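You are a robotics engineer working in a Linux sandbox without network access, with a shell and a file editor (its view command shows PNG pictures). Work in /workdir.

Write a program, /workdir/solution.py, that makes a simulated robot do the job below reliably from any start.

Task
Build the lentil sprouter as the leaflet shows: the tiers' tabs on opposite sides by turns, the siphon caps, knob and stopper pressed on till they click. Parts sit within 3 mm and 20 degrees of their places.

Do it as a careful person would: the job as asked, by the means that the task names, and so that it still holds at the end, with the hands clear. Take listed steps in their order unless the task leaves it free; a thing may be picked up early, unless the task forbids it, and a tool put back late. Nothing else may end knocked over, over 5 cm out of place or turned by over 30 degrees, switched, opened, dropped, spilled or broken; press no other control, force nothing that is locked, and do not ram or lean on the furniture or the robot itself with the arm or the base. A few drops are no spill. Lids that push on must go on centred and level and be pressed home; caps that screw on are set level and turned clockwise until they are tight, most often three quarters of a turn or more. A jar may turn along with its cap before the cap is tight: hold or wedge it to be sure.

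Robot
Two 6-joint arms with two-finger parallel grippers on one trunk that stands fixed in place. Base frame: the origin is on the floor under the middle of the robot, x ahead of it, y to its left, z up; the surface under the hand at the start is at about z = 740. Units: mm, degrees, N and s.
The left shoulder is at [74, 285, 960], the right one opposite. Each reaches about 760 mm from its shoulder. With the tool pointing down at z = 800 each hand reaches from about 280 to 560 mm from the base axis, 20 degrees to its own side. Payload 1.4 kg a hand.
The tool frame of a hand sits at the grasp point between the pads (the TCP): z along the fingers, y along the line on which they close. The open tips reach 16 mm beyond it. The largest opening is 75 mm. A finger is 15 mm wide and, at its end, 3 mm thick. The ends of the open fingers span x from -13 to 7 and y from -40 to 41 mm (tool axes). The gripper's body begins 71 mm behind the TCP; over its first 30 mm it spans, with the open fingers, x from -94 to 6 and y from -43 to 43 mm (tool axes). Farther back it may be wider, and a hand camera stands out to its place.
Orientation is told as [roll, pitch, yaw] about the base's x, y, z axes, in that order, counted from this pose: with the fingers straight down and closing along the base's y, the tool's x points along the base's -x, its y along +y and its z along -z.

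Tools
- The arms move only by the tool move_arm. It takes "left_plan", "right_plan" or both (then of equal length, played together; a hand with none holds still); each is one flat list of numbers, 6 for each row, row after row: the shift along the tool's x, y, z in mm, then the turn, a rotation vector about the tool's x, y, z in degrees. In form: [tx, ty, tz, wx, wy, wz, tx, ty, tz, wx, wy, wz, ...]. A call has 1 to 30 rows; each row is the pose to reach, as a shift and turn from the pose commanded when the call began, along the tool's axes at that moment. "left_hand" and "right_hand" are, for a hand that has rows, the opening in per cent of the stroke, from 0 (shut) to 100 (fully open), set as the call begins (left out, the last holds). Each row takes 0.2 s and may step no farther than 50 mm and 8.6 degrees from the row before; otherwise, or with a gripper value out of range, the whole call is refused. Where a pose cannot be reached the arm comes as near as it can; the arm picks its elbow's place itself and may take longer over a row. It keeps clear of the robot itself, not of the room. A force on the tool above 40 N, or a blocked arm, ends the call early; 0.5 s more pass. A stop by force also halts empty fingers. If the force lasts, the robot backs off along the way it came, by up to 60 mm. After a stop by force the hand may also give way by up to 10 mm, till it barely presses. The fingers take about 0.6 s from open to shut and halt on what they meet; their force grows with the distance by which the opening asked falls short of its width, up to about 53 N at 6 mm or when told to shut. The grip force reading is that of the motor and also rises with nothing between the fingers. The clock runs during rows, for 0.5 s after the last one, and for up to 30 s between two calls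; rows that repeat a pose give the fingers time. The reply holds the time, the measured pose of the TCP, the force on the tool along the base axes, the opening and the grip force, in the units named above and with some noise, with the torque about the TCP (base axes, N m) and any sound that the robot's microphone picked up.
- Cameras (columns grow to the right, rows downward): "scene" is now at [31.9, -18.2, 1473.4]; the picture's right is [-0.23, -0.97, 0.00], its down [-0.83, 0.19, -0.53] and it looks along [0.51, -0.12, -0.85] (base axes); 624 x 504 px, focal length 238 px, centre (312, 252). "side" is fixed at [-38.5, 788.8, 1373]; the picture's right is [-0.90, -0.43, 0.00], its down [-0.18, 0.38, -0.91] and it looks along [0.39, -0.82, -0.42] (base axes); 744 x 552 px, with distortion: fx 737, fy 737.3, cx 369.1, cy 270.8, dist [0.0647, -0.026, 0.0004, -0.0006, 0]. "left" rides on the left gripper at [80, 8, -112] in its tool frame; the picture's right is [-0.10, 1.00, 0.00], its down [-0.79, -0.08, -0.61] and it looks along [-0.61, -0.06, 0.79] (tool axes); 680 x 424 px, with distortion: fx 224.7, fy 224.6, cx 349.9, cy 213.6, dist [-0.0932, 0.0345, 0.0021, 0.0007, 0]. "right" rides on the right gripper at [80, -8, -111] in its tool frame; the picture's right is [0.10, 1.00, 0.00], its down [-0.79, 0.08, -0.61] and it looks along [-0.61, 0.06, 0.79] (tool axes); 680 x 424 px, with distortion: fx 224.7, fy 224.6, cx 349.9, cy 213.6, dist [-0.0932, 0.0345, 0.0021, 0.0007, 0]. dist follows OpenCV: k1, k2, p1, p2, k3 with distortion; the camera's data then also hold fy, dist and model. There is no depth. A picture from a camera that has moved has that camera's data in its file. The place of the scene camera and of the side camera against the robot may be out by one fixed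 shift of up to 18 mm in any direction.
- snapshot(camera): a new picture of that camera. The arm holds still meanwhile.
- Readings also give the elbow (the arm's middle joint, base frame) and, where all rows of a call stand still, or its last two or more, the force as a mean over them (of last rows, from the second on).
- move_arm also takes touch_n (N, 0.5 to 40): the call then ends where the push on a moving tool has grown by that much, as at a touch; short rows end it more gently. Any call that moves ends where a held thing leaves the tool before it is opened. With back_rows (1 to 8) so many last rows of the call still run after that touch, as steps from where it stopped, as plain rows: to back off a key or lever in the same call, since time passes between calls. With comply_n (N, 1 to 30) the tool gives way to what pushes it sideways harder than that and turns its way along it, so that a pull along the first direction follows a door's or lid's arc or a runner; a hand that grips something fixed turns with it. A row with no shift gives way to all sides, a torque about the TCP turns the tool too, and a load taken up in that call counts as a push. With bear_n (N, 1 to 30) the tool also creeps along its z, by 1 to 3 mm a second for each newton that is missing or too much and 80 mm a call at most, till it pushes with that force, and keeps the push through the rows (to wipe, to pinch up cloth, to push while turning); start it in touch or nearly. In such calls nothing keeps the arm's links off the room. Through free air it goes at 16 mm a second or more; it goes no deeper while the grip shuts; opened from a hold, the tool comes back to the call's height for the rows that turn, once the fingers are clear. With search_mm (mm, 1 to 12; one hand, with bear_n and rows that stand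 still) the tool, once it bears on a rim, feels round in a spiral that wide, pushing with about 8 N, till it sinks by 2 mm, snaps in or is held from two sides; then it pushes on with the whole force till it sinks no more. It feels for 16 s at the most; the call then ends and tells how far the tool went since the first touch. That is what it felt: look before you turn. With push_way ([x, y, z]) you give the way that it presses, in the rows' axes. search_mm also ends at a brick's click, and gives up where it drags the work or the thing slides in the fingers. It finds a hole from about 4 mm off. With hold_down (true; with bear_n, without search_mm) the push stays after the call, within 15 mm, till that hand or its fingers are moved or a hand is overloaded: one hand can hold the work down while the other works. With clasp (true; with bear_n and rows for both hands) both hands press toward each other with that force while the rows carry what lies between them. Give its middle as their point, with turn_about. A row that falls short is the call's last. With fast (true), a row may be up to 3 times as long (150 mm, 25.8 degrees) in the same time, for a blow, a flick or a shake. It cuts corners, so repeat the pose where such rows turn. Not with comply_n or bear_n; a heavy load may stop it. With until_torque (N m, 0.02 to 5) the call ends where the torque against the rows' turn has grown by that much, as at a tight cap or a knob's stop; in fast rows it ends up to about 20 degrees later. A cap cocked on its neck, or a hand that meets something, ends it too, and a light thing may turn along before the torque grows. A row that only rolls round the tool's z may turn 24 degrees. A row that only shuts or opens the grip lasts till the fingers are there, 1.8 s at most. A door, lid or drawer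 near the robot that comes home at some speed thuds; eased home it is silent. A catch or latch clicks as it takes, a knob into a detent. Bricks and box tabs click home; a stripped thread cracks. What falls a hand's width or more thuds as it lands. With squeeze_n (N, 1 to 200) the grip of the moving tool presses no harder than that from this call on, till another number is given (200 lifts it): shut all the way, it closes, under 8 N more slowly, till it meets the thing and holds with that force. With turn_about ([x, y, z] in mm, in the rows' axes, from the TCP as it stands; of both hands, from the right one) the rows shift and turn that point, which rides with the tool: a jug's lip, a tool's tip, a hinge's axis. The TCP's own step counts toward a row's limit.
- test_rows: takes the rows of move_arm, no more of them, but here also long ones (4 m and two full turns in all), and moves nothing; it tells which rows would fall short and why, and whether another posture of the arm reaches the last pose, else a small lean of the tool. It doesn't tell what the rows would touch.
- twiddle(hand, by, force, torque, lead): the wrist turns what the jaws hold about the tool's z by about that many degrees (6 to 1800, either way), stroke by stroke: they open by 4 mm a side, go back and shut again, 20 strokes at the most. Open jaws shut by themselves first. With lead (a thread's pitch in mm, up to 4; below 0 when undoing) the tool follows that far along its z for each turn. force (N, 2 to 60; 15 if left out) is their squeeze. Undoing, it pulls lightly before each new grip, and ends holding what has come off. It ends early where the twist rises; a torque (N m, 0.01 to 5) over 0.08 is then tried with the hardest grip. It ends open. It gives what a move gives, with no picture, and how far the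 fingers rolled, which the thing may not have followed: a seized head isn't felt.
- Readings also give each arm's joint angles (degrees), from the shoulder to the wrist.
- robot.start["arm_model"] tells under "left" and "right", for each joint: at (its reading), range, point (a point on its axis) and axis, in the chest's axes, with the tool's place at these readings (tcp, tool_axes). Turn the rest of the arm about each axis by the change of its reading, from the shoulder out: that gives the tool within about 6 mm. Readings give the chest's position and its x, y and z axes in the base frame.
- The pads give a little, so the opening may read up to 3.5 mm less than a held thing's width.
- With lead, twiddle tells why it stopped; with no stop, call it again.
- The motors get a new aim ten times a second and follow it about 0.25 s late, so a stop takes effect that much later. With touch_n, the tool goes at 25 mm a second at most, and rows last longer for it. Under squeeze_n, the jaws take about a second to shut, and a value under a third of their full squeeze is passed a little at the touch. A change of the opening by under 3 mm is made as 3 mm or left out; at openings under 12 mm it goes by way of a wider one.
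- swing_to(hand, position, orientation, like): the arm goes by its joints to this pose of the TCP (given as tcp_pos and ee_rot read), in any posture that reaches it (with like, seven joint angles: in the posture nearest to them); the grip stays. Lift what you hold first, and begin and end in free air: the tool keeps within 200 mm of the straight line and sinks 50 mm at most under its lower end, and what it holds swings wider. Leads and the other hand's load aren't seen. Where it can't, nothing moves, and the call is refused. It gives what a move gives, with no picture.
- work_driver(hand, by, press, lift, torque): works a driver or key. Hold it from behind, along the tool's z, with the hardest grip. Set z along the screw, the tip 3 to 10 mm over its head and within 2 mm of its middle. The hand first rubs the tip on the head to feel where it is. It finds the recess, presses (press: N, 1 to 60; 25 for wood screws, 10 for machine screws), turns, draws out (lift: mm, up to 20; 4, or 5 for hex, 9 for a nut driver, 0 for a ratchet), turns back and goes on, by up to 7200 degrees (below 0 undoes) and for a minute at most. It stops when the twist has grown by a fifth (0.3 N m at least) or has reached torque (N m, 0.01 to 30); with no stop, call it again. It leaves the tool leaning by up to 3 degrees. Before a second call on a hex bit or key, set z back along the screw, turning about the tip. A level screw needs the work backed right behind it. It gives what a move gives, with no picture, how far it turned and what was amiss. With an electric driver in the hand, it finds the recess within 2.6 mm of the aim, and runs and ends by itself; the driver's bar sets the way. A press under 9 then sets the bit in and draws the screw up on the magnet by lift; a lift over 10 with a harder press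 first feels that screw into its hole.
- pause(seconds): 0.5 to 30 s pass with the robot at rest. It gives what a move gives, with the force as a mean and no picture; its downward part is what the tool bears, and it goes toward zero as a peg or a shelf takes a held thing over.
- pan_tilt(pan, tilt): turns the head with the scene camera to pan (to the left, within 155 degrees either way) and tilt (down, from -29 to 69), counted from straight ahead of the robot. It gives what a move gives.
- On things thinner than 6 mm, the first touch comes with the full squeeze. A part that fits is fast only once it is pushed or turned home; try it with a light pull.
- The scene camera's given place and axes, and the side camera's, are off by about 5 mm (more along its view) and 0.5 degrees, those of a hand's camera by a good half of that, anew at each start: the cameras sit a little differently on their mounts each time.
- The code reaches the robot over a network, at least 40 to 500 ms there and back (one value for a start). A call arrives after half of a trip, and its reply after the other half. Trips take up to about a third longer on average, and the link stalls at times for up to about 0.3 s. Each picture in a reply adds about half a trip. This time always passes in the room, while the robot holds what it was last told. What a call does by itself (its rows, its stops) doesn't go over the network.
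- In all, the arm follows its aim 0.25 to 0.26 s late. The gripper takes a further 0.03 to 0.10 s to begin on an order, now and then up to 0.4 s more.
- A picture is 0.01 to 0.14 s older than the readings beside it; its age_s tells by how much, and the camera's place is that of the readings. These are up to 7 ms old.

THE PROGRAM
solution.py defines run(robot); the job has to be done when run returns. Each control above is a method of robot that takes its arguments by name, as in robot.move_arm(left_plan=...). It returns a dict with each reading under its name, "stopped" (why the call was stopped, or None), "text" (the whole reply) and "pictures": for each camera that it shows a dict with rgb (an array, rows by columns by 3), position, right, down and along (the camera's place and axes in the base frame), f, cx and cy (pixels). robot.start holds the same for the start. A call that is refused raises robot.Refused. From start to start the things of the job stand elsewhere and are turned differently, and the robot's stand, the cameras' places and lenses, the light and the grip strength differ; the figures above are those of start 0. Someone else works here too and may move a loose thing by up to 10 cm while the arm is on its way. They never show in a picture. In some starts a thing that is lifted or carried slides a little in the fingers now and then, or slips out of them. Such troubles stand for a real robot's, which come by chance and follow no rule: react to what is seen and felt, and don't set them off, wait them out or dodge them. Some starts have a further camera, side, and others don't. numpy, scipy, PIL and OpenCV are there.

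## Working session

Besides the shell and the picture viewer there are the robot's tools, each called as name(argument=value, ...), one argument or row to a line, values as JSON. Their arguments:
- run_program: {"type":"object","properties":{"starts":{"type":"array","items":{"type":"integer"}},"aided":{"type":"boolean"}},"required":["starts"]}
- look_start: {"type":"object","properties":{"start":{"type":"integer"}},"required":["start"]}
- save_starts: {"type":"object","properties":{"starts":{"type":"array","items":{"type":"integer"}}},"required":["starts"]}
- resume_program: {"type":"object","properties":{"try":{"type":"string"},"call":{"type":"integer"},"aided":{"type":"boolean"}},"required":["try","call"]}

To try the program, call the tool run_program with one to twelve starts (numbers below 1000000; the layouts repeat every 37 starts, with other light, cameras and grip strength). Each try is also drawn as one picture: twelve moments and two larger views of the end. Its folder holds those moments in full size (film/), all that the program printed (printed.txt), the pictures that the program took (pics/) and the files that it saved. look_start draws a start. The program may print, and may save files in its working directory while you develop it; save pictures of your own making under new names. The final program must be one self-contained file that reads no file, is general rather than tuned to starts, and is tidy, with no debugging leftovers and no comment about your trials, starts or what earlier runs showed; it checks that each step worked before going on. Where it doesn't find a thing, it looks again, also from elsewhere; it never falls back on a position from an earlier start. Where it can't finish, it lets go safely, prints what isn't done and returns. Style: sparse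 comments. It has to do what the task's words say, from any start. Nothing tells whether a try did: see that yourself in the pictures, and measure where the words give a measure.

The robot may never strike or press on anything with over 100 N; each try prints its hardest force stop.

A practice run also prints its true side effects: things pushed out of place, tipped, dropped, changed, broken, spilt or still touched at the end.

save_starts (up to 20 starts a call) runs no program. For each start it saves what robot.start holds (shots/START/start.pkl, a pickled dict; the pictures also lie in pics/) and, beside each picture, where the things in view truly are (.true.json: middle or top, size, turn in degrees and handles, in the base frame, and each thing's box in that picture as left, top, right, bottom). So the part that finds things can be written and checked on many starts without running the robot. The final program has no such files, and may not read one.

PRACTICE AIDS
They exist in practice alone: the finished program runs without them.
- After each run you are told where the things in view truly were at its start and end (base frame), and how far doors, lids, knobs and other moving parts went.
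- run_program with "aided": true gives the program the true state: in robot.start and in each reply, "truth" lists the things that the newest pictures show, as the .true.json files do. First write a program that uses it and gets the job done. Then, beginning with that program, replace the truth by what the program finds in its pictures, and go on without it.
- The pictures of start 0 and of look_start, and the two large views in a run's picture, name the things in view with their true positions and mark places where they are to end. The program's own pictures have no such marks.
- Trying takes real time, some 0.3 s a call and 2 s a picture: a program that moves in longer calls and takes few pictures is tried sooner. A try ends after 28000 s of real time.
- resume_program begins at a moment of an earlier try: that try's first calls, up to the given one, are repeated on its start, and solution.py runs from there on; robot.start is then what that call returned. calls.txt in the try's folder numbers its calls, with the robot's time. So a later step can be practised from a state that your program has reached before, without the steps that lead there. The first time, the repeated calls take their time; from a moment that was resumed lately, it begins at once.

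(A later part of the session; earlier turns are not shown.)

```bash
cd /workdir; cat src/c_arm.py
```

```text
# ---------------------------------------------------------------- arms

STROKE = 75.0
TIP = 16.0
# Sections of a finger: z, x of its back edge (the front edge is at 7), thickness.
FINGER = np.array([(TIP, -4.5, 2.5), (-12, -30, 7), (-35, -56, 15), (-47, -96, 19), (-70, -96, 23)])
# Joint offsets; shift and turn of the arm's base; shift and turn of the camera about the TCP.
ERROR_SPREAD = np.repeat([2.5, 2.5, 8.0, 1.0, 0.3, 0.4], 3)
# Newton millimetres for each degree by which a joint trails its command.
STIFFNESS = np.array([8000, 8000, 7000, 200, 200, 200])
WOBBLE_SPREAD = np.repeat([0.7, 0.15], 3)


def finger_piece(index, side, gap):
    return np.array([(x, side * (gap / 2 + y), z) for z, back, thick in FINGER[index:index + 2]
                     for x in (back, 7) for y in (0, thick)])


def hand_balls(gap):
    """Centres (tool axes) and radii of balls that cover the hand, with some slack away from the tips."""
    balls = []
    for z in (16, 11, 6, 0, -6, -12, -20, -28, -35, -47, -60):
        back, thick = (np.interp(-z, -FINGER[:, 0], FINGER[:, k]) for k in (1, 2))
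        balls += [(x, side * (gap / 2 + y), z, (TIP - z) / 20) for side in (-1, 1) for y in (0, thick)
                  for x in np.linspace(back, 7, 3 if z > -10 else 5)]
    balls += [(x, y, z, 20) for x in (-78, -44, -10) for y in (-28, 0, 28) for z in (-84, -110)]
    balls += [(x, y, -120, 20) for x in (30, 60, 86) for y in (-12, 12)]
    balls = np.array(balls, float)
    return balls[:, :3], balls[:, 3]


class Arm:
    def __init__(self, robot, name):
        self.robot, self.name = robot, name
        self.side = 1 if name == 'left' else -1
        points = np.array(robot.start['arm_model'][name]['point']) + np.round(robot.start['chest position'])
        self.base = shift(points[0, 0], points[0, 1], points[1, 2])
        self.mount = (turn(Z, 5.6 * self.side) @ shift(80.4, 0, -111.55 - 0.45 * self.side)
                      @ turn(Y, -37.7) @ turn(Z, 90))
        self.expected = np.zeros(18)
        self.errors = np.zeros(18)
        self.wobble = np.eye(4)
        self.tint = table_tint(robot.start['pictures'][name]['rgb'])
        self.calibrated = False
        self.held = None
        self.note(robot.start)

    def note(self, reply):
        roll, pitch, yaw = reply[self.name + '_ee_rot']
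        self.read = shift(*reply[self.name + '_tcp_pos']) @ turn(Z, yaw) @ turn(Y, pitch) @ turn(X, roll) @ turn(Y, 180)
        self.force = np.array(reply[self.name + '_contact_force'], float)
        self.gap = reply[self.name + '_finger_gap']
        self.reply = reply

    def read_joints(self, read):
        return solve_joints(inverse(self.base) @ read)

    def true_base(self):
        return self.base @ from_twist(self.errors[6:12])

    def camera(self, q, errors):
        tool = self.base @ from_twist(errors[..., 6:12]) @ links(q + errors[..., :6])[3]
        return tool @ from_twist(errors[..., 12:]) @ self.mount

    def joints(self, pose):
        """What the joints have to read for the tool to be truly at pose."""
        return solve_joints(inverse(self.true_base()) @ pose @ inverse(self.wobble)) - self.errors[:6]

    def pose_at(self, q):
        return self.true_base() @ links(q + self.errors[:6])[3] @ self.wobble

    @property
    def q(self):
        return self.read_joints(self.read)

    @property
    def pose(self):
        return self.pose_at(self.q)

    def room(self, *poses):
        return np.min([joint_room(self.joints(pose)) for pose in poses], 0)

    def balls(self, pose, gap):
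        points, radii = hand_balls(gap)
        q = np.nan_to_num(self.joints(pose)) + self.errors[:6]
        elbow, end, wrist, _ = (self.true_base() @ frame for frame in links(q))
        limb = [carry(elbow, [(-60, 0, 60), (-60, 0, 150)]), carry(end, [(0, 0, 0), (-35, 0, WRIST)]),
                carry(wrist, [(0, 0, 0), (0, 0, 35)])]
        return np.concatenate([carry(pose, points)] + limb, -2), np.append(radii, [45, 45, 48, 42, 42, 42])

    def play(self, path, gap=None, **options):
        """Moves through joint readings, one a row; the rows count from where the tool is read to be."""
        if not np.isfinite(path).all():
            raise Failed('a pose is out of reach')
        if gap is not None:
            options[self.name + '_hand'] = float(np.clip(100 * gap / STROKE, 0, 100))
        rows = to_twist(inverse(self.read) @ self.base @ links(np.asarray(path))[3])
        self.note(self.robot.move_arm(**{self.name + '_plan': rows.round(3).ravel().tolist()}, **options))
        log('  play', self.name, len(rows), options, '->', origin(self.pose), 'err', to_twist(inverse(self.base @ links(path[-1])[3]) @ self.read), 'F', self.force, 'gap', self.gap, self.reply['stopped'], self.reply.get('heard'), [l for l in self.reply['text'].split('\n') if not l.startswith(('time_s', 'left', 'right', 'chest', 'head', 'truth', 'heard'))])  # dev
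        if self.held and gap is None and self.gap < self.held.kind.width / 2:
            lost, self.held = self.held, None
            raise Failed(f'the {lost.name} slipped out of the fingers')
        return self.reply['stopped']

    def go(self, goal, pace=15.0, rest=0, **options):
        """A straight move of about pace millimetres a row."""
        start = self.pose
        twist = to_twist(inverse(start) @ goal)
        count = int(np.clip(np.ceil(max(norm(twist[:3]) / pace, norm(twist[3:]) / 5)), 1, 30 - rest))
        shares = np.minimum(np.arange(1, count + rest + 1) / count, 1)
        return self.play(self.joints(start @ from_twist(shares[:, None] * twist)), **options)

    def lower(self, goal, touch=5.0, pace=4.0):
        """Goes down to goal; False if something is in the way. Friction can feel like a touch, so it tries again."""
        for _ in range(6):
            height = self.pose[2, 3]
            if not self.go(goal, pace, touch_n=touch):
                return True
            if height - self.pose[2, 3] < 1.0:
                break
        return False

    def push(self, most, travel):
        """Pushes straight down, harder step by step, until something snaps; ends without force."""
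        line, lead, snapped = self.pose, np.zeros(6), False
        for force in np.arange(5, 2 * most, 2.5):
            q = self.joints(shift(z=self.pose[2, 3] - line[2, 3] - 0.5) @ line)
            heights = self.pose_at(q + 0.01 * np.eye(6))[:, 2, 3] - self.pose_at(q)[2, 3]
            aim = q - force * np.degrees(heights / 0.01) / STIFFNESS * FEED - lead
            self.play([aim])
            lead += aim - self.q
            snapped = 'heard' in self.reply and 'snap' in str(self.reply['heard'])
            log('    push', force, 'lead', lead, 'off', origin(self.pose - line), 'F', self.force)  # dev
            if snapped or self.force[2] > most or line[2, 3] - self.pose[2, 3] > travel:
                break
        self.play(np.linspace(self.q, self.q - lead, 5)[1:])
        return snapped

    def set_gap(self, gap, rows=3, **options):
        self.play(np.tile(self.q, (rows, 1)), gap, **options)

    def follow(self, path, gap=None):
        """Runs along a finely sampled path of joint readings, starting and ending gently."""
        poses = links(path)[3]
        steps = to_twist(inverse(poses[:-1]) @ poses[1:])
        length = np.append(0, np.cumsum(np.maximum(norm(steps[:, :3]) / 36, norm(steps[:, 3:]) / 6) + 1e-6))
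        calls = int(np.ceil(length[-1] / 20))
        count = int(np.ceil(1.25 * length[-1] / calls)) + 1
        share = np.arange(1, count + 1) / count
        share = share - 0.25 * np.sin(2 * np.pi * share) / (2 * np.pi)
        for call in range(calls):
            places = (call + share) * length[-1] / calls
            rows = np.stack([np.interp(places, length, joint) for joint in path.T], -1)
            if self.play(rows, gap) or norm(origin(self.read) - origin(self.base @ links(rows[-1])[3])) > 15:
                return False
        return True

    def snapshot(self):
        view = View(self.robot.snapshot(camera=self.name)['pictures'][self.name], self.tint)
        view.arm, view.q = self, self.read_joints(view.pose @ inverse(self.mount))
        view.gap = self.gap
        return view

    def measure_mount(self, views):
        """The open fingertips show how the camera sits on the hand."""
        shifts = []
        for view in views:
            placed, view.pose = view.pose, self.mount
            view.hidden[:] = 0
            tips = [finger_piece(0, side, view.gap) for side in (-1, 1)]
            fit = Fit(view, tips, 'black', [4, 4, 4], (12, 8, 4, 2.5, 2.5), usable=lambda points: points[:, 2] > -8)
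            view.pose = placed
            if fit.quality > 0.6:
                shifts.append(fit.shift)
        if shifts:
            self.errors[12:15] = self.expected[12:15] = MOUNT_BIAS - np.median(shifts, 0)
        log('mount', self.name, np.array(shifts))  # dev
        return bool(shifts)


MOUNT_BIAS = np.array([0.0, 0.0, -1.6])
FEED = 1.0


class Mark:
    """A place that stays the same from picture to picture."""

    def __init__(self, point, spread):
        self.point, self.expected, self.spread = np.array(point, float), np.array(point, float), np.array(spread, float)


class Calibration:
    """Least squares over all sightings, for the arms' errors and the places of the marks."""

    def __init__(self, arms):
        self.arms, self.sightings = arms, []

    def add(self, view, seen):
        axes = view.pose[:3, :3]
        points = np.array([(point - origin(view.pose)) @ axes for _, point, _ in seen])
        covariances = np.array([axes.T @ covariance @ axes + 0.1 ** 2 * np.eye(3) for _, _, covariance in seen])
        view.sighting = dict(arm=view.arm, q=view.q, marks=[mark for mark, _, _ in seen], points=points,
                             covariances=covariances, wobble=np.zeros(6), weights=np.ones(len(seen)))
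        self.sightings.append(view.sighting)

    def solve(self, rounds=3):
        marks = list({id(mark): mark for sighting in self.sightings for mark in sighting['marks']}.values())
        first = {id(mark): 36 + 3 * k for k, mark in enumerate(marks)}
        expected = np.concatenate([arm.expected for arm in self.arms] + [mark.expected for mark in marks])
        prior = np.concatenate([ERROR_SPREAD] * 2 + [mark.spread for mark in marks]) ** -2.0
        for round_ in range(rounds + 1):
            state = np.concatenate([arm.errors for arm in self.arms] + [mark.point for mark in marks])
            normal, pull = np.diag(prior), prior * (expected - state)
            for sighting in self.sightings:
                slope, miss, trust = self.linearise(sighting, reweigh=round_ > 0)
                columns = np.concatenate([18 * self.arms.index(sighting['arm']) + np.arange(18)]
                                         + [first[id(mark)] + np.arange(3) for mark in sighting['marks']])
                normal[np.ix_(columns, columns)] += slope.T @ trust @ slope
                pull[columns] += slope.T @ trust @ miss
            if round_ < rounds:
                state = state + np.linalg.solve(normal, pull)
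                for k, arm in enumerate(self.arms):
                    arm.errors = state[18 * k:18 * k + 18]
                for mark in marks:
                    mark.point = state[first[id(mark)]:][:3]

    @staticmethod
    def linearise(sighting, reweigh):
        arm, count = sighting['arm'], len(sighting['marks'])
        cameras = arm.camera(sighting['q'], arm.errors + np.vstack([np.zeros(18), 0.01 * np.eye(18)]))
        cameras = np.concatenate([cameras, cameras[0] @ from_twist(0.01 * np.eye(6))])
        local = carry(inverse(cameras), [mark.point for mark in sighting['marks']]).reshape(25, -1)
        slope, miss = (local[1:] - local[0]).T / 0.01, sighting['points'].ravel() - local[0]
        sway = slope[:, 18:] * WOBBLE_SPREAD ** 2 @ slope[:, 18:].T
        for k, covariance in enumerate(sighting['covariances']):
            rows = slice(3 * k, 3 * k + 3)
            if reweigh:
                surprise = miss[rows] @ np.linalg.solve(covariance + sway[rows, rows], miss[rows])
                sighting['weights'][k] = 1 / (1 + (surprise / 12) ** 2)
            sway[rows, rows] += covariance / sighting['weights'][k] + (1 / sighting['weights'][k] - 1) * 0.2 * np.eye(3)
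        trust = np.linalg.inv(sway)
        sighting['wobble'] = WOBBLE_SPREAD ** 2 * (slope[:, 18:].T @ trust @ miss)
        sighting['miss'] = miss - slope[:, 18:] @ sighting['wobble']  # dev
        return np.hstack([slope[:, :18], np.kron(np.eye(count), cameras[0, :3, :3].T)]), miss, trust
```

```bash
cd /workdir; cat src/d_parts.py src/e_room.py
```

```text
# ---------------------------------------------------------------- parts

class Kind:
    def __init__(self, radius, height, rings, hold, wall=None, floor=0.0, hole=None):
        self.radius, self.height, self.wall, self.floor, self.hole = radius, height, wall, floor, hole
        self.hold_top, self.hold_depth, self.width = hold
        self.opening = max(self.width + 15, 24)
        self.body = np.vstack([circle(r, z, 72 if radius > 30 else 32) for r, z in rings])
        self.big = radius > 30
        self.hull = np.vstack([circle(radius, z, 24 if self.big else 6) for z in (0, height)])


# Rings are (radius, z). A hold is the top of what the fingers take, how deep they reach, and its width.
# A hole is (x, z, radius) in the part's axes, whose x points to the tab or the filler neck.
BOWL = Kind(60, 50, [(59.1, 2.3), (58.8, 22.6), (56.3, 50.7)], (50, 20, 7), wall=52.0, floor=5)
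TIER = Kind(55, 42, [(54.05, 4.5), (54.55, 42)], (42, 20, 3), wall=52.0, floor=7, hole=(24.0, 29.5, 2.8))
LID = Kind(55, 11, [(54.9, 9.4), (54.9, 10.9)], (24, 10, 9), hole=(33.3, 20.5, 6.5))
CAP = Kind(9, 22, [(8.3, 0.6), (8.75, 20.7), (7.5, 22.2)], (22, 14, 17))
KNOB = Kind(13, 28, [(12.5, 0.4), (12.9, 26), (11.75, 27.7)], (28, 17, 25))
STOPPER = Kind(10.5, 23, [(5.8, 0), (9.5, 8.3), (10.3, 13), (9, 22.8)], (23, 11, 20))
TAB = np.column_stack(grid((54, 76), (-6, 6), (15, 42)))
TIER.hull = np.vstack([TIER.hull, TAB])


class Part:
    def __init__(self, name, kind, colour):
        self.name, self.kind, self.colour = name, kind, colour
        self.mark = self.attitude = self.seen = None
        self.turn_known = self.built = False

    def put(self, pose, spread=(30, 30, 0.2)):
        self.mark, self.attitude = Mark(origin(pose), spread), shift(*-origin(pose)) @ pose

    @property
    def pose(self):
        return shift(*self.mark.point) @ self.attitude

    @property
    def middle(self):
        return origin(self.pose @ shift(z=self.kind.height / 2))

    @property
    def yaw(self):
        return bearing(self.attitude[:3, 0])

    @property
    def upright(self):
        return self.attitude[2, 2] > 0.9

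    @property
    def on_table(self):
        return self.body()[:, 2].min() < TABLE + 20

    def body(self):
        return carry(self.pose, self.kind.body)

    def distance(self, points):
        """From points to the part, which is taken as a few rings and upright or lying cylinders."""
        kind = self.kind
        x, y, z = np.moveaxis((points - self.mark.point) @ self.attitude[:3, :3], -1, 0)

        def solid(across, top):
            beyond = np.maximum(z - top, -z)
            return np.where((across > 0) | (beyond > 0), np.hypot(np.maximum(across, 0), np.maximum(beyond, 0)),
                            np.maximum(across, beyond))

        out = np.hypot(x, y)
        pieces = [solid(out - kind.radius, kind.floor if kind.wall else kind.height)]
        if kind.wall:
            pieces.append(solid(np.maximum(out - kind.radius, kind.wall - out), kind.height))
        if kind is TIER and self.turn_known:
            pieces += [solid(np.maximum(np.abs(x - 65) - 10, np.abs(y) - 6), 40), solid(np.hypot(x - 24, y) - 5, 29)]
        elif kind is TIER:
            pieces.append(solid(out - 75, 40))
        elif kind is LID:
            pieces.append(solid(np.hypot(x - 34, y) - 11, 21) if self.turn_known else solid(out - 47, 21))
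            pieces.append(solid(out - 5, 24))
        return np.min(pieces, 0)


def resting(kind, spot, yaw, tilt):
    """The pose of a part that touches the table, with its middle over spot and its top tilted toward yaw."""
    height = kind.height / 2 * np.abs(np.cos(np.radians(tilt))) + kind.radius * np.sin(np.radians(tilt))
    return (shift(spot[..., 0], spot[..., 1], TABLE + height) @ turn(Z, yaw) @ turn(Y, tilt)
            @ shift(z=-kind.height / 2))


def scores(view, part, feet):
    """For places on the table: how much the view looks like the part standing there, and how much is seen."""
    kind, eye = part.kind, origin(view.pose)
    away = feet - eye
    ring = heading(bearing(away)[:, None] + np.arange(15, 360, 30))
    far = np.cos(np.radians(np.arange(15, 360, 30))) > 0
    top = far | (norm(away[:, :2]) < kind.radius)[:, None]
    bottom = 9 if kind in (LID, STOPPER) else 2
    rim = view.pixels(feet[:, None] + ring * (kind.radius - 1) + np.where(top, kind.height, bottom)[..., None] * [0, 0, 1])
    middle = rim.mean(1, keepdims=True)
    outward = (rim - middle) / (norm(rim - middle)[..., None] + 1e-6)
    slack = (1.0 + (6 if kind is CAP else 2.5) * view.focal[0] / norm(away))[:, None, None]
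    inner, outer = rim - outward * np.minimum(slack, 0.45 * norm(rim - middle)[..., None]), rim + outward * slack
    shown = view.shows(inner) & view.shows(outer)
    inside = (view.match(part.colour, inner) + view.match(part.colour, (inner + 2 * middle) / 3)) / 2
    outside = (view.match(part.colour, outer) + 1 - view.match('table', outer)) / 2
    return ((inside - outside) * shown).mean(1), shown.mean(1)


def best_places(views, part, centre, radius, count=1):
    """The likeliest places for a part within radius of centre, as (score, foot), best first."""
    step = 4.0 if part.kind.big else 2.5
    span = np.arange(-radius, radius + step, step)
    feet = np.column_stack(grid(centre[0] + span, centre[1] + span, [centre[2]]))
    feet = feet[norm(feet - centre) <= radius]
    middles = feet + [0, 0, part.kind.height * 0.7]
    feet = feet[np.max([view.match(part.colour, view.pixels(middles)) for view in views], 0) > 0.3]
    total, seen = np.sum([scores(view, part, feet) for view in views], 0) if len(feet) else np.zeros((2, 0))
    score = total / np.maximum(seen, 0.7 if len(views) == 1 else 1.5)
    places = []
    while len(places) < count and len(score) and score.max() > 0.25:
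        best = np.argmax(score)
        places.append((score[best], feet[best]))
        score[norm(feet - feet[best]) < 1.9 * part.kind.radius] = 0
    return places


# ---------------------------------------------------------------- the room

class Room:
    """The table, and how high things stand on it: space is free where a view shows the table through it."""

    CELL = 6.0
    CORNER = np.array([-60.0, -780.0, TABLE])
    SHAPE = (180, 260, 60)

    def __init__(self):
        self.cells = self.CORNER + self.CELL * np.stack(np.mgrid[:self.SHAPE[0], :self.SHAPE[1], :1], -1)[:, :, 0]
        self.heights = np.full(self.SHAPE[:2], np.inf)
        self.depth = self.front = self.ends = self.field = None

    def carve(self, view, reach):
        table = cv2.erode((likeness(view.smooth, 'table') > 0.4).astype(np.float32), np.ones((2, 2))) * (1 - view.hidden)
        near = norm(self.cells - origin(view.pose)) < reach
        for height in (220, 170, 130, 100, 80, 60, 48, 36, 24, 12, 0):
            open_ = near & (self.heights > height)
            if TABLE + height < view.pose[2, 3] - 50:
                free = view.sample(table, view.pixels(self.cells[open_] + [0, 0, height])) > 0.6
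                self.heights[open_] = np.where(free, height, self.heights[open_])

    def find_table(self):
        labels, count = ndimage.label(ndimage.binary_opening(self.heights == 0, iterations=2))
        bare = self.cells[(labels > 0) & (np.bincount(labels.ravel())[labels] > 250)]
        if len(bare) < 500:
            raise Failed('the table is not in sight')
        depths = bare @ heading(np.arange(-70, 70.1, 0.5)).T
        fronts = np.percentile(depths, 0.2, axis=0)
        best = np.argmax((depths < fronts + 20).sum(0))
        self.depth, self.front = -70 + 0.5 * best, fronts[best]
        self.ends = np.percentile(bare @ heading(self.depth + 90), [0.1, 99.9])
        self.bare = bare
        log('table', self.depth, self.front, self.ends)  # dev

    def on_table(self, points, margin):
        along = points @ heading(self.depth + 90)
        return (points @ heading(self.depth) > self.front + margin) & (along > self.ends[0] + margin)

    def assume(self, height, back):
        """Before the table has been looked over: things of this height, up to the depth back."""
        depth = self.cells @ heading(self.depth)
        self.build(np.where(depth < back, height, np.inf))

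    def update(self, parts):
        for part in parts:
            if part.mark:
                near = norm((self.cells - part.middle)[..., :2]) < part.kind.radius + (28 if part.kind.big else 16)
                self.heights[near & self.on_table(self.cells, 0)] = 0
        self.build(self.heights)

    def build(self, heights):
        along = self.cells @ heading(self.depth + 90)
        heights = np.where(self.cells @ heading(self.depth) < self.front + 15, 0, heights)
        heights = np.where(along < self.ends[0] + 20, 0, heights)
        heights = ndimage.grey_opening(np.minimum(heights, 1000), (2, 2))
        solid = heights[..., None] > self.CELL * np.arange(self.SHAPE[2])
        self.field = (ndimage.distance_transform_edt(~solid) * self.CELL - self.CELL).astype(np.float32)

    def distance(self, points):
        """From points to the wall at the table's right end and to all that is not a part."""
        index = np.moveaxis((points - self.CORNER) / self.CELL, -1, 0)
        clutter = ndimage.map_coordinates(self.field, index, order=1, mode='nearest')
        return np.minimum(clutter, points @ heading(self.depth + 90) - self.ends[0])
```

```bash
cd /workdir; cat src/f_eyes.py
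```

```text
# ---------------------------------------------------------------- moving about and looking

# Middle and half size of the plate that carries the arms.
PLATFORM = np.array([(40, 0, 875), (120, 415, 20)])
# Where to look first: share of the way from right to left, depth on the table, swing and lean of the hand.
SURVEY = [(0.15, 150, 15, -10), (0.3, 260, 50, 20), (0.5, 140, -30, -10), (0.85, 160, -45, 0), (0.7, 280, 10, 25),
          (0.55, 130, 55, -10)]


class Workcell:
    def __init__(self, robot):
        self.robot = robot
        self.arms = [Arm(robot, 'right'), Arm(robot, 'left')]
        self.calibration = Calibration(self.arms)
        self.room = Room()
        self.bowl, self.lid = Part('bowl', BOWL, 'white'), Part('lid', LID, 'white')
        self.tiers = [Part(colour + ' tier', TIER, colour) for colour in ('green', 'yellow', 'orange')]
        self.caps = [Part('siphon cap', CAP, 'red') for _ in range(3)]
        self.knob, self.stopper = Part('knob', KNOB, 'wood'), Part('stopper', STOPPER, 'blue')
        self.parts = [self.bowl, *self.tiers, self.lid, *self.caps, self.knob, self.stopper]
        self.stack = [self.bowl]

    def standing(self):
        return [part for part in self.parts if part.mark]

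    def clearance(self, arm, poses, gap, ignore=(), load=None):
        """The least room round the hand and its load at each pose; the table counts as farther than it is."""
        points, radii = arm.balls(poses, gap)
        if load is not None:
            points = np.concatenate([points, carry(poses, load)], -2)
            radii = np.append(radii, np.zeros(len(load)))
        room = np.minimum(self.room.distance(points), points[..., 2] - TABLE + np.where(radii < 2, 8, 3))
        room = np.minimum(room, norm(np.maximum(np.abs(points - PLATFORM[0]) - PLATFORM[1], 0)))
        for part in self.standing():
            near = norm(points - part.middle) < part.kind.radius + 110
            if part not in ignore and near.any():
                room[near] = np.minimum(room[near], part.distance(points[near]))
        for other in self.arms:
            if other is not arm:
                centres, sizes = other.balls(other.pose, other.gap)
                for centre, size in zip(centres[-30::2], sizes[-30::2]):
                    room = np.minimum(room, norm(points - centre) - size - 40)
        return (room - radii).min(-1)

    def travel(self, arm, goal, gap=None):
        """Takes the hand to goal by the roomiest of several ways, and settles nothing."""
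        arm.wobble = np.eye(4)
        load = carry(arm.grip, arm.held.kind.hull) if arm.held else None
        for _ in range(3):
            start, end = arm.q, arm.joints(goal)
            if not np.isfinite(end).all():
                raise Failed('a pose is out of reach')
            best = (np.inf, 0, None)
            for route in self.routes(arm, start, end):
                path = np.vstack([np.linspace(a, b, 16, endpoint=False) for a, b in zip(route, route[1:])] + [end])
                poses = arm.pose_at(path)
                room = self.clearance(arm, poses, max(arm.gap, gap or 0), load=load)
                length = np.append(0, np.cumsum(norm(np.diff(origin(poses), axis=0)) + np.abs(np.diff(path, axis=0)).max(1)))
                wanted = np.minimum(np.minimum(room[0] + length / 3, room[-1] + (length[-1] - length) / 3), 25)
                lack = max((wanted - room).max(), 0)
                cost = length[-1] + 40 * lack + 1000 * (room.min() < min(room[0], room[-1], 4) - 1)
                if cost < best[0]:
                    best = (cost, room.min() - min(room[0], room[-1], 4), path)
                if lack < 3:
                    break
            log('travel', arm.name, origin(goal), end, 'cost %.0f room %.0f' % best[:2], len(best[2]))  # dev
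            if best[1] < -4:
                raise Failed('there is no free way for the hand')
            if arm.follow(best[2], gap):
                return
            arm.go(shift(z=20) @ arm.pose) if arm.room(shift(z=20) @ arm.pose) > 0 else None
        raise Failed('the arm is held up on its way')

    @staticmethod
    def routes(arm, start, end):
        def raised(q, by, back):
            pose = arm.pose_at(q)
            for more in (0, 25, 50, 80):
                moved = shift(*(-(back + more) * heading(q[0]) + [0, 0, by])) @ pose
                if arm.room(moved) > 0:
                    return arm.joints(moved)
            return q + [0, -by / 6, 0, 0, 0, 0]

        yield [start, end]
        for by, back in ((30, 0), (70, 0), (120, 0), (70, 70), (190, 0), (150, 90)):
            yield [start, raised((start + end) / 2, by, back), end]
            yield [start, raised(start, by, back), end]
            yield [start, raised(end, by, back), end]
            yield [start, raised(start, by, back), raised(end, by, back), end]
        for reach in (230, 320):
            high = [arm.joints(tool_pose(origin(arm.base) + reach * heading(q[0]) + [0, 0, 70], q[0] - q[5], 10))
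                    for q in (start, end)]
            yield [start, raised(start, 40, 0), *high, raised(end, 40, 0), end]

    def park(self, arm):
        yaws = arm.side * np.arange(0, 61, 10.0)
        poses = tool_pose(origin(arm.base) + 170 * heading(yaws) + [0, 0, 60], yaws, 0)
        room = np.minimum(self.clearance(arm, poses, STROKE), 70) + np.abs(yaws) / 20
        self.travel(arm, poses[np.argmax(room)], None if arm.held else STROKE)

    def cover(self, view, part=None):
        """Marks what the hand, its load and the parts in front of part hide in a view."""
        view.hidden[:] = 0
        arm = getattr(view, 'arm', None)
        if arm:
            tool = view.pose @ inverse(from_twist(arm.errors[12:]) @ arm.mount)
            pieces = [finger_piece(k, side, view.gap) for k in range(4) for side in (-1, 1)]
            pieces += [np.column_stack(grid((-94, 7), (-45, 45), (-66, -100))),
                       np.column_stack(grid((-70, -14), (-30, 30), (-90, -150)))]
            if arm.held and arm.held is not part:
                pieces.append(carry(arm.grip, arm.held.kind.body))
            for piece in pieces:
                view.hide(carry(tool, piece), 10 if not arm.calibrated else 2 if part is arm.held else 4)
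        if part is None or not part.mark:
            return
        eye = origin(view.pose)
        for other in self.standing():
            beneath = other.built and not part.on_table
            if other is not part and not beneath and norm(other.middle - eye) < norm(part.middle - eye):
                view.hide(other.body(), 3)
            if other.kind is TIER and other.turn_known and (other is part or not beneath):
                view.hide(carry(other.pose, TAB), 2)

    def sight(self, view, part):
        """Measures a part in a view and notices if it has been moved; gives a sighting or None."""
        distance = norm(part.middle - origin(view.pose))
        if distance > (620 if part.kind.big else 400) or norm(view.flat(part.middle)) > 1.6:
            return None
        self.cover(view, part)
        shown = view.shows(view.pixels(view.outline(part.body(), 40)[0])).mean()
        if shown < 0.4:
            return None
        rough = not view.arm.calibrated
        fit = None if rough else Fit(view, [part.body()], part.colour, [5, 5, 3], count=160 if part.kind.big else 48)
        start = np.zeros(3)
        if (rough or fit.quality < 0.55) and part.on_table:
            others = [other.middle for other in self.standing() if other.colour == part.colour and other is not part]
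            foot = np.append(part.middle[:2], TABLE)
            places = [place for score, place in best_places([view], part, foot, 70 if rough else 130, 4)
                      if score > 0.55 and all(norm((place - other)[:2]) > part.kind.radius + 4 for other in others)]
            if places:
                start = places[0] - foot
                fit = Fit(view, [part.body() + start], part.colour, [12, 12, 12 if rough else 2], (10, 7, 4, 2.5, 2.5))
        if fit is None:
            return None
        log('    sight %-12s d %.0f shown %.2f q %.2f' % (part.name, distance, fit.shown, fit.quality), start + fit.shift)  # dev
        if fit.quality < 0.55 or fit.shown < 0.35:
            if shown > 0.8 and not rough and self.bare_at(view, part.middle, 0.5 * part.kind.radius) > 0.8:
                log('    LOST', part.name)  # dev
                part.mark = None
            return None
        point = part.mark.point + start + fit.free_shift
        miss = point - part.mark.point
        if not rough and miss @ np.linalg.solve(fit.covariance + (2 + distance / 100) ** 2 * np.eye(3), miss) > 9:
            log('    MOVED', part.name, miss)  # dev
            part.put(shift(*(start + fit.shift) * [1, 1, 0]) @ part.pose)
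            part.turn_known = False
        part.seen = view
        return part.mark, point, fit.covariance

    @staticmethod
    def bare_at(view, centre, radius):
        pixels = view.pixels(centre + np.vstack([circle(radius * share, 0, 16) for share in (0.3, 0.65, 1)]))
        return (view.match('table', pixels) > 0.4).mean()

    def look(self, arm):
        view = arm.snapshot()
        view.pose = arm.camera(view.q, arm.errors)
        arm.wobble = np.eye(4)
        self.measure(view)
        return view

    def measure(self, view):
        arm = view.arm
        parts = [part for part in self.standing() if part not in self.stack[:-1] and (part.kind.big or arm.calibrated)
                 and not (part.built and part.kind is CAP)]
        seen = [sighting for sighting in (self.sight(view, part) for part in parts) if sighting]
        if seen:
            self.calibration.add(view, seen)
            self.calibration.solve()
            wobble = from_twist(view.sighting['wobble'])
            view.pose = arm.camera(view.q, arm.errors) @ wobble
            mount = from_twist(arm.errors[12:]) @ arm.mount
            arm.wobble = mount @ wobble @ inverse(mount)
            log('  look', arm.name, len(seen), 'wobble', view.sighting['wobble'], 'miss', view.sighting['miss'])  # dev
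        self.cover(view)

    def scene(self):
        picture = self.robot.snapshot(camera='scene')['pictures']['scene']
        return View(picture, table_tint(picture['rgb']))

    def get_bearings(self):
        """Finds the table and the big parts from the head, with the arms out of the way."""
        picture = self.robot.start['pictures']['scene']
        self.room.carve(View(picture, table_tint(picture['rgb'])), 1300)
        self.room.find_table()
        self.room.assume(100, self.room.front + 350)
        for arm in self.arms:
            self.park(arm)
        pan, tilt = self.robot.start['head pan, tilt']
        for aside in (0, 20, -20):
            if aside:
                self.robot.pan_tilt(pan=pan + aside, tilt=tilt)
            view = self.scene()
            self.room.carve(view, 1300)
            self.room.find_table()
            self.find([view], self.parts[:5])
            if all(part.mark for part in self.parts[:5]):
                break
        if not self.bowl.mark:
            raise Failed('the bowl is not in sight')
        self.room.assume(70, self.bowl.middle @ heading(self.room.depth) + 120)

    def find(self, views, parts):
        """Looks all over the table for those of the parts whose place is not known."""
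        room = self.room
        centre = heading(room.depth) * (room.front + 200) + heading(room.depth + 90) * (room.ends[0] + 330) + [0, 0, TABLE]
        for part in parts:
            if part.mark:
                continue
            best = (0.5, None)
            for score, foot in best_places(views, part, centre, 480, 6):
                taken = any(norm((foot - other.middle)[:2]) < other.kind.radius + part.kind.radius - 4
                            for other in self.standing())
                if taken or score < 0.5 or not room.on_table(foot, -15):
                    continue
                if not part.kind.big:
                    misfit, pose = self.posture(views, part, foot)
                    score = score - misfit / 2
                else:
                    pose = shift(*foot)
                log('  find', part.name, '%.2f' % score, foot)  # dev
                if score > best[0]:
                    best = (score, pose)
            if best[1] is not None:
                part.put(best[1], (30, 30, 0.2))
                part.turn_known = False

    def posture(self, views, part, foot):
        """Whether a small part stands or lies at foot, and which way: the misfit (0 to 1) and the pose."""
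        kind = part.kind
        views = [view for view in views if view.shows(view.pixels(foot + circle(20, 10, 8))).all()
                 and norm(view.flat(foot)) < 1.3]
        views = sorted(views, key=lambda view: norm(foot - origin(view.pose)))[:3]
        if not views:
            return 0.5, shift(*foot)

        def lying(yaw):
            return resting(kind, foot, yaw, 90)

        def trial(pose):
            fits = [Fit(view, [carry(pose, kind.body)], part.colour, [6, 6, 0.5], (6, 3, 2.5), 40) for view in views]
            return np.mean([fit.misfit for fit in fits]), shift(*np.median([fit.shift for fit in fits], 0) * [1, 1, 0]) @ pose

        standing = trial(shift(*foot))
        if standing[0] < 0.1 and len(views) > 1:
            return standing
        yaw = min(np.arange(0, 180, 15.0), key=lambda yaw: trial(lying(yaw))[0])
        fallen = min((trial(lying(yaw + more)) for more in (-8, -4, 0, 4, 8)), key=lambda result: result[0])
        log('  posture', part.name, foot, 'standing %.2f lying %.2f' % (standing[0], fallen[0]), bearing(fallen[1][:3, 2]))  # dev
        return standing if standing[0] < fallen[0] + (0 if kind is CAP else 0.15) else fallen

    def find_turn(self, view, part):
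        """A tier's or the lid's turn, from the dark hole of its pipe or neck."""
        x, z, radius = part.kind.hole
        self.cover(view, part)
        eye = origin(view.pose)  # dev
        light = np.ptp(view.smooth, axis=-1) if part.kind is TIER else view.smooth.max(-1)

        def contrast(yaws):
            poses = shift(*part.mark.point) @ turn(Z, yaws)
            inner = view.pixels(carry(poses, circle(0.45 * radius, z, 6, x)))
            outer = view.pixels(carry(poses, circle(radius + 1.6, z, 12, x)))
            ring = np.percentile(view.sample(light, outer), 35, axis=1)
            return np.log((ring + 0.05) / (view.sample(light, inner).mean(1) + 0.05)) * view.shows(outer).all(1)

        yaws = np.arange(0, 360, 1.5)
        strength = contrast(yaws)
        yaw = yaws[np.argmax(strength)]
        rival = strength[np.abs(wrap(yaws - yaw)) > 20].max()
        spot = origin(shift(*part.mark.point) @ turn(Z, yaw) @ shift(x, 0, z))
        for _ in range(3):
            patch = spot + np.vstack([circle(share * (radius + 1.2), 0, int(30 * share)) for share in (0.2, 0.4, 0.6, 0.8, 1)])
            values = view.sample(light, view.pixels(patch))
            weight = np.maximum((values.min() + np.percentile(values[-30:], 35)) / 2 - values, 0) + 1e-9
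            spot = weight @ patch / weight.sum()
        offset = spot - part.mark.point
        log('    turn', part.name, 'd %.0f strength %.2f rival %.2f yaw %.1f -> %.1f r %.1f' % (norm(spot - eye), strength.max(), rival, yaw, bearing(offset), norm(offset[:2])))  # dev
        if strength.max() < max(0.15, 2 * rival) or abs(norm(offset[:2]) - x) > 3:
            return None
        part.attitude, part.turn_known = turn(Z, bearing(offset)), True
        return spot

    def open_end(self, view, part):
        """Evidence that the foot of a lying part (above 0) or its top (below 0) is the hollow end."""
        kind, eye = part.kind, origin(view.pose)
        self.cover(view, part)
        facing = part.attitude[:3, 2] @ (eye - part.middle) / norm(eye - part.middle)
        face = view.pixels(carry(part.pose, circle(2.0, kind.height * (facing > 0), 8)))
        flank = view.pixels(part.middle + circle(3.0, kind.radius - 1, 8))
        width = abs(facing) * 2 * kind.radius * view.focal[0] / norm(eye - part.middle)
        if width < 6 or not view.shows(np.vstack([face, flank])).all():
            return 0.0
        ratio = np.median(view.sample(view.rgb, face).max(-1)) / np.median(view.sample(view.rgb, flank).max(-1))
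        log('    end', part.middle, 'facing %.2f width %.1f ratio %.2f' % (facing, width, ratio))  # dev
        return np.sign(facing) * np.clip(np.log(ratio / 0.22) / 0.4, -1, 1) * min(width / 10, 1)

    def viewpoints(self, arm, target, distances, aims=(14,)):
        """Tool poses whose camera sees target at an angle aim off the fingers' direction, and their traits."""
        towards = bearing(target - origin(arm.base))
        swing, lean, distance, aim = grid(np.arange(-90, 91, 15), np.arange(-20, 46, 10), distances, aims)
        ahead = distance[:, None] * turn(Y, -aim)[:, :3, 2] + origin(arm.mount) * [1, 0, 1]
        poses = tool_pose(target, towards + swing, lean) @ shift(*-ahead.T)
        keep = arm.room(poses) > 4
        poses = poses[keep]
        load = carry(arm.grip, arm.held.kind.hull) if arm.held else None
        room = self.clearance(arm, poses, STROKE, load=load) if len(poses) else np.zeros(0)
        return poses, distance[keep], swing[keep], lean[keep], room

    def survey(self, arm):
        """Pictures from several sides, which calibrate the arm and show what stands where."""
        ahead, left = heading(self.room.depth), heading(self.room.depth + 90)
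        places = np.array([part.middle for part in self.standing() if part.kind.big])
        low, high = (places @ left).min(), (places @ left).max()
        views = []
        for share, depth, swing_wish, lean_wish in SURVEY:
            target = (low + share * (high - low)) * left + (self.room.front + depth) * ahead + [0, 0, TABLE]
            poses, distance, swing, lean, room = self.viewpoints(arm, target, (300, 350, 400, 460, 530), (14, 25, 38))
            merit = np.minimum(room, 40) * 4 - distance / 4 - np.abs(lean - lean_wish) * 1.5 - np.abs(swing - swing_wish)
            if len(poses) and room[np.argmax(merit)] > 25:
                self.travel(arm, poses[np.argmax(merit)], STROKE)
                views.append(self.look(arm))
        if not arm.calibrated:
            if not arm.measure_mount(views):
                raise Failed('the fingertips cannot be made out')
            self.calibration.solve(6)
            arm.calibrated = True
            for _ in range(2):
                self.review(views)
        return views

    def review(self, views):
        """Measures earlier views anew with what is known by now."""
        for view in views:
            stale = getattr(view, 'sighting', None)
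            self.calibration.sightings = [other for other in self.calibration.sightings if other is not stale]
            view.pose = view.arm.camera(view.q, view.arm.errors)
            self.measure(view)
```

```bash
cd /workdir; cat src/g_hands.py src/h_build.py
```

```text
# ---------------------------------------------------------------- handling

RISE = 40.0
TURNS = np.arange(-180, 180, 10.0)


def lifted(pose, height):
    return shift(z=height) @ pose


def pinch(top, yaw, lean, depth):
    """The tool pose whose fingertips lie about the plumb line through top and reach down by depth."""
    pose = tool_pose(top, yaw, lean) @ shift(0, 0, 3 - TIP)
    return lifted(pose, top[..., 2] - depth - carry(pose, finger_piece(0, 1, 0))[..., 2].min(-1))


def holds(part):
    """The ways to take a part as it stands or lies, as tool poses in its own axes."""
    kind = part.kind
    if part.upright:
        yaw, lean, side = grid(TURNS, np.arange(-5, 56, 5), (-1, 1) if kind.wall else (0,))
        top = np.array([0, 0, kind.hold_top])
        if kind.wall:
            # The flat pads have to lie evenly on the curved wall.
            back = kind.hold_depth / 2 * (np.tan(np.radians(42 - lean)) - np.tan(np.radians(lean)))
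            top = top + (side * (kind.wall + 1.7))[:, None] * heading(yaw + 90) - back[:, None] * heading(yaw)
        return pinch(top, yaw, lean, kind.hold_depth)
    axis = part.attitude[:3, 2]
    yaw, lean = grid(bearing(axis) + np.array([0, 180]), np.arange(-30, 49, 6))
    return inverse(part.pose) @ pinch(part.middle + 1.5 * axis, yaw, lean, kind.radius - 1.5)


class Handler(Workcell):
    def use(self, arm):
        if self.active is not arm:
            self.park(self.active)
            self.active = arm
        if not arm.calibrated:
            self.survey(arm)

    def inspect(self, arm, part):
        """Close looks until it is known how the part lies and is turned."""
        tried, hollow = [], 0.0
        for _ in range(4):
            poses, distance, swing, lean, room = self.viewpoints(arm, part.middle, (200, 230, 260, 300, 350), (8, 16))
            if not len(poses):
                break
            merit = np.minimum(room, 25) * 6 - distance / 2 - np.abs(swing) / 5
            if part.upright:
                merit -= np.maximum(lean, 10)
            else:
                facing = (origin(poses @ arm.mount) - part.middle) @ part.attitude[:3, 2] / distance
                merit += 150 * np.minimum(np.abs(facing), 0.7)
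            for earlier in tried:
                merit += np.minimum(np.abs(swing - earlier), 45) * 2
            tried.append(swing[np.argmax(merit)])
            self.travel(arm, poses[np.argmax(merit)])
            view = self.look(arm)
            if not part.mark:
                return False
            if part.seen is not view:
                continue
            if not part.upright:
                hollow += self.open_end(view, part)
                if hollow < -0.6:
                    part.put(resting(part.kind, part.middle, bearing(-part.attitude[:3, 2]), 90), (2, 2, 0.2))
                if abs(hollow) > 0.6:
                    return True
            elif not part.kind.hole or self.find_turn(view, part) is not None:
                return True
        return False

    def locate(self, part):
        self.use(self.main)
        for _ in range(3):
            if part.mark and self.inspect(self.main, part):
                return
            part.mark = None
            self.find(self.survey(self.main), [other for other in self.parts if not other.built])
        raise Failed(f'the {part.name} is not to be found')

    def rate(self, arm, poses, part):
        """How easily the hand takes or leaves a part at each tool pose; minus infinity where it can't."""
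        keys = np.round(poses.reshape(-1, 16) @ np.sin(np.arange(16.0)), 3)
        _, first, spread = np.unique(keys, return_index=True, return_inverse=True)
        unique = poses.reshape(-1, 4, 4)[first]
        merit = np.full(len(unique), -np.inf)
        reach = arm.room(unique, lifted(unique, RISE))
        for batch in np.array_split(np.flatnonzero(reach > 0), 1 + len(unique) // 1000):
            if len(batch):
                room = np.min([self.clearance(arm, lifted(unique[batch], height), gap, [part]) for height, gap in
                               ((0, part.kind.width), (0, part.kind.opening), (RISE / 2, part.kind.opening))], 0)
                merit[batch] = np.where(room > 1.5, 60 * np.log(np.clip(room, 1, 14)), -np.inf)
                merit[batch] += 20 * np.log(np.minimum(reach[batch], 15) + 2)
        return merit[spread].reshape(poses.shape[:-2])

    def choose(self, arm, part, targets, costs):
        """The best hold by which the part can be taken and left at one of the targets, and its merit."""
        ways = holds(part)
        picks = part.pose @ ways
        own = part.distance(carry(picks, hand_balls(part.kind.opening)[0])) - hand_balls(part.kind.opening)[1]
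        merit = self.rate(arm, picks, part) + np.where(own.min(-1) > 2, 8 * np.minimum(own.min(-1), 5), -np.inf)
        ways, merit = ways[np.isfinite(merit)], merit[np.isfinite(merit)]
        if not len(ways):
            return -np.inf, None
        lean = -np.degrees(np.arcsin(ways[:, 2, 0]))
        merit -= part.upright * np.abs(lean - 12) * (0.4 if part.kind.big else 1.0)
        total = merit + self.rate(arm, targets[:, None] @ ways, part) - costs[:, None]
        target, way = np.unravel_index(np.argmax(total), total.shape)
        log('choose', arm.name, part.name, len(ways), 'merit %.0f of %.0f, cost %.0f' % (merit[way], total.max(), costs[target]), 'lean %.0f' % -np.degrees(np.arcsin((part.pose @ ways[way])[2, 0])), arm.joints(part.pose @ ways[way]), arm.joints(targets[target] @ ways[way]))  # dev
        return total.max(), ways[way]

    def take(self, arm, part, hold):
        kind, planned = part.kind, part.pose
        self.travel(arm, lifted(planned @ hold, RISE), kind.opening)
        for height in (kind.hold_depth + 5, 0):
            self.look(arm)
            if not part.mark or norm(origin(part.pose - planned)) > 8:
                raise Failed(f'the {part.name} has been moved')
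            goal = shift(*origin(part.pose - planned)) @ lifted(planned @ hold, height)
            arm.lower(goal, pace=6)
            if norm(origin(arm.pose - goal)) > 1.5:
                arm.lower(goal)
            if arm.pose[2, 3] > goal[2, 3] + 4:
                raise Failed(f'something is in the way of the {part.name}')
        self.look(arm)
        pose = part.pose if part.mark else planned
        arm.set_gap(0, 4)
        if not kind.width / 2 < arm.gap < kind.width + 3:
            raise Failed(f'the fingers missed the {part.name}')
        arm.held, arm.grip = part, inverse(arm.pose) @ pose
        arm.grip[1, 3] = inverse(hold)[1, 3]
        part.mark, part.built = None, False
        log('grip', part.name, to_twist(hold @ arm.grip))  # dev
        arm.go(lifted(arm.pose, RISE), 10)

    def aim(self, arm, targets, costs):
        """The best of the targets for the part in the hand."""
        merit = self.rate(arm, targets @ inverse(arm.grip), arm.held) - costs
        if not np.isfinite(merit.max()):
            raise Failed(f'there is no way to put the {arm.held.name} down')
        return targets[np.argmax(merit)]

    def measure_load(self, arm, view):
        """Where a big part truly hangs in the fingers."""
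        part = arm.held
        self.cover(view, part)
        pose = arm.pose @ arm.grip
        if part.kind is TIER:
            view.hide(carry(pose, TAB), 3)
        fit = Fit(view, [carry(pose, part.kind.body)], part.colour, (3, 3, 3), (10, 7, 4, 2.5, 2.5), 160)
        log('  held', part.name, 'shown %.2f q %.2f' % (fit.shown, fit.quality), fit.shift, 'sd', np.sqrt(np.diag(fit.covariance)))  # dev
        if fit.quality > 0.5:
            arm.grip = inverse(arm.pose) @ shift(*fit.shift) @ pose

    def let_go(self, arm):
        part, pose = arm.held, arm.pose @ arm.grip
        arm.set_gap(part.kind.opening, 4)
        arm.held = None
        arm.go(lifted(arm.pose, RISE), 8)
        return pose

    def sites(self, part, count=8):
        """Free places on the table that the main arm reaches with ease."""
        spots = self.room.cells[::3, ::3].reshape(-1, 3) + [0, 0, 6]
        reach = norm((spots - origin(self.main.base))[:, :2])
        spots = spots[(reach > 220) & (reach < 560) & self.room.on_table(spots, part.kind.radius + 30)]
        free = np.min([self.room.distance(spots)] + [other.distance(spots) for other in self.standing()
                                                      if other is not part], 0) - part.kind.radius
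        merit = np.minimum(free, 90) - np.abs(norm((spots - origin(self.main.base))[:, :2]) - 350) / 3
        merit[free < 15] = -np.inf
        sites = []
        while len(sites) < count and np.isfinite(merit.max()):
            sites.append((*spots[np.argmax(merit)], merit.max()))
            merit[norm(spots - spots[np.argmax(merit)]) < 45] = -np.inf
        if not sites:
            raise Failed('there is no free place on the table')
        return np.array(sites)

    def table_targets(self, part, upright):
        """Poses on the table, with their costs; a lying part is to be stood up, or else laid to suit that."""
        sites = self.sites(part)
        index, yaw, tilt = grid(range(len(sites)), TURNS, (0,) if upright else (12, 18, 24, 90))
        sites = sites[index.astype(int)]
        costs = -sites[:, 3] / 2 + np.where(tilt < 90, 2 * tilt, 300)
        outward = bearing(sites[:, :3] - origin(self.main.base))
        costs += (tilt == 90) * np.abs(wrap(yaw + 180 - outward)) * 2
        return resting(part.kind, sites, yaw, tilt), costs

    def set_down(self, arm, target):
        part = arm.held
        self.travel(arm, lifted(target @ inverse(arm.grip), RISE))
        self.look(arm)
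        arm.go(lifted(target @ inverse(arm.grip), 8))
        arm.lower(lifted(target @ inverse(arm.grip), -6), 4, 2)
        log('set down', origin(arm.pose @ arm.grip - target)); side(self, part.name)  # dev
        pose = self.let_go(arm)
        middle, axis = origin(pose @ shift(z=part.kind.height / 2)), pose[:3, 2]
        if axis[2] > 0.8:
            part.put(shift(*pose[:2, 3], TABLE) @ turn(Z, bearing(pose[:3, 0])))
        else:
            part.put(resting(part.kind, middle, bearing(axis), 90))
        side(self, part.name)  # dev

    def rearrange(self, part):
        """Stands a part up, or moves it to where the main arm can work with it."""
        targets, costs = self.table_targets(part, part.upright)
        for arm in sorted(self.arms, key=lambda arm: arm is not self.main):
            merit, hold = self.choose(arm, part, targets, costs)
            if np.isfinite(merit):
                self.use(arm)
                self.take(arm, part, hold)
                return self.set_down(arm, self.aim(arm, targets, costs))
        raise Failed(f'neither hand can take the {part.name}')

    def fetch(self, part, targets, costs):
        """Takes a part into the main hand so that it can be left at one of the targets."""
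        for _ in range(4):
            self.locate(part)
            merit, hold = self.choose(self.main, part, targets, costs) if part.upright else (-np.inf, None)
            if np.isfinite(merit):
                return self.take(self.main, part, hold)
            self.rearrange(part)
        raise Failed(f'the {part.name} cannot be brought to its place')


# ---------------------------------------------------------------- the job

# How high a part's foot lies over the foot of the one beneath.
STEP = {(BOWL, TIER): 44.0, (TIER, TIER): 36.0, (TIER, LID): 34.0}
# Push fits: where the foot of the part enters (x, z on what takes it), and how far it then sinks.
FITS = {CAP: (24.0, 29.5, 19.5), KNOB: (0.0, 24.0, 13.0), STOPPER: (33.3, 20.5, 9.0)}


class Builder(Handler):
    def take_stock(self):
        self.get_bearings()
        self.main = self.active = min(self.arms, key=lambda arm: norm(self.bowl.middle - origin(arm.base)))
        views = self.survey(self.main)
        self.find(views, self.parts)
        self.review(views)
        self.room.heights[:] = np.inf
        for view in views:
            self.room.carve(view, 800)
        self.room.find_table()
        self.room.update(self.parts)
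        self.bowl.built = True
        for part in self.parts[1:5]:
            for view in views if part.mark else ():
                self.find_turn(view, part)

    def seat(self, part, yaw):
        beneath = self.stack[-1]
        return shift(*beneath.mark.point) @ shift(z=STEP[beneath.kind, part.kind]) @ turn(Z, yaw)

    def stack_on(self, part, yaw):
        arm, beneath = self.main, self.stack[-1]
        costs = np.where(TURNS == 0, 0, 100 + np.abs(TURNS))
        self.fetch(part, self.seat(part, yaw + TURNS), costs)
        turned = bearing(self.aim(arm, self.seat(part, yaw + TURNS), costs)[:3, 0])
        self.travel(arm, lifted(self.seat(part, turned) @ inverse(arm.grip), RISE - 8))
        view = self.look(arm)
        self.measure_load(arm, view)
        side(self, part.name, beneath.name); save_state(self, 'over_' + part.name.split()[0])  # dev
        seat = self.seat(part, turned)
        for height in (20, 14, 10):
            arm.go(lifted(seat @ inverse(arm.grip), height), 6)
        log('nest from', origin(arm.pose @ arm.grip - seat)); side(self, part.name, beneath.name)  # dev
        arm.lower(lifted(seat @ inverse(arm.grip), -4), 4, 2)
        log('nest at', origin(arm.pose @ arm.grip - seat)); side(self, part.name, beneath.name)  # dev
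        self.let_go(arm)
        part.put(seat, (5, 5, 0.5))
        if not self.inspect(arm, part):
            raise Failed(f'the {part.name} is not on the stack')
        log('nested', origin(part.pose - seat), part.yaw, yaw); side(self, part.name, beneath.name)  # dev
        if abs(wrap(part.yaw - yaw)) > 7:
            return False
        part.built = True
        self.stack.append(part)
        return True

    def find_way_in(self, arm, entry, level):
        """Pokes about entry, always where the opening is likeliest to be, until the held part sinks in."""
        offsets = np.column_stack(grid(np.arange(-7, 7.1, 0.5), np.arange(-7, 7.1, 0.5), [0]))
        chance = np.exp(-norm(offsets) / 1.2)
        covers = norm(offsets[:, None] - offsets) < 1.5
        for _ in range(14):
            goal = shift(*(entry + offsets[np.argmax(covers @ chance)])) @ level @ inverse(arm.grip)
            for height in (7, 4.5, 2.5):
                arm.go(lifted(goal, height), 6)
            arm.lower(lifted(goal, -FITS[arm.held.kind][2]), 4, 2)
            reached = origin(arm.pose @ arm.grip) - entry
            log('poke', offsets[np.argmax(covers @ chance)], reached); side(self, arm.held.name, self.stack[-1].name)  # dev
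            if reached[2] < -3.5:
                return True
            chance *= 1 - 0.85 * (norm((offsets - reached)[:, :2]) < 1.5)
            arm.go(lifted(arm.pose, 9 - reached[2]))
        return False

    def press_on(self, part):
        arm, base = self.main, self.stack[-1]
        x, z, sink = FITS[part.kind]

        def seats():
            return shift(*origin(base.pose @ shift(x, 0, z - sink))) @ turn(Z, TURNS)

        self.fetch(part, seats(), 0 * TURNS)
        seat = self.aim(arm, seats(), 0 * TURNS)
        level, tool = turn(Z, bearing(seat[:3, 0])), seat @ inverse(arm.grip)
        self.travel(arm, lifted(shift(*-10 * heading(bearing(tool[:3, 0]))) @ tool, RISE))
        view = self.look(arm)
        entry = self.find_turn(view, base) if x else None
        if entry is None:
            entry = origin(base.pose @ shift(x, 0, z))
        log('entry', entry, origin(base.pose @ shift(x, 0, z)))  # dev
        self.entry, self.level = entry, level; save_state(self, 'over_' + part.name.split()[-1])  # dev
        if not self.find_way_in(arm, entry, level):
            raise Failed(f'the {part.name} does not go in')
        snapped = arm.push(25, sink)
        log('pushed', snapped, origin(arm.pose @ arm.grip) - entry)  # dev
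        self.let_go(arm)
        base.put(base.pose, (5, 5, 0.5))
        part.put(base.pose @ shift(x, 0, z - sink))
        part.built = True
        side(self, part.name, base.name)  # dev
        return snapped

    def build(self):
        self.take_stock()
        save_state(self, 'stock')  # dev
        self.inspect(self.main, self.bowl)
        self.rest()

    def rest(self):
        yaw = self.room.depth - 90
        for tier in self.tiers:
            while not tier.built and not self.stack_on(tier, yaw):
                pass
            yaw = tier.yaw + 180
            loose = [cap for cap in self.caps if not cap.built]
            if len(loose) > 2 - self.tiers.index(tier):
                self.press_on(min(loose, key=lambda cap: (not cap.mark, cap.mark and not cap.upright)))
            save_state(self, 'done_' + tier.colour)  # dev
        while not self.lid.built and not self.stack_on(self.lid, self.tiers[2].yaw):
            pass
        for part in self.knob, self.stopper:
            if not part.built:
                self.press_on(part)
        self.park(self.main)
```

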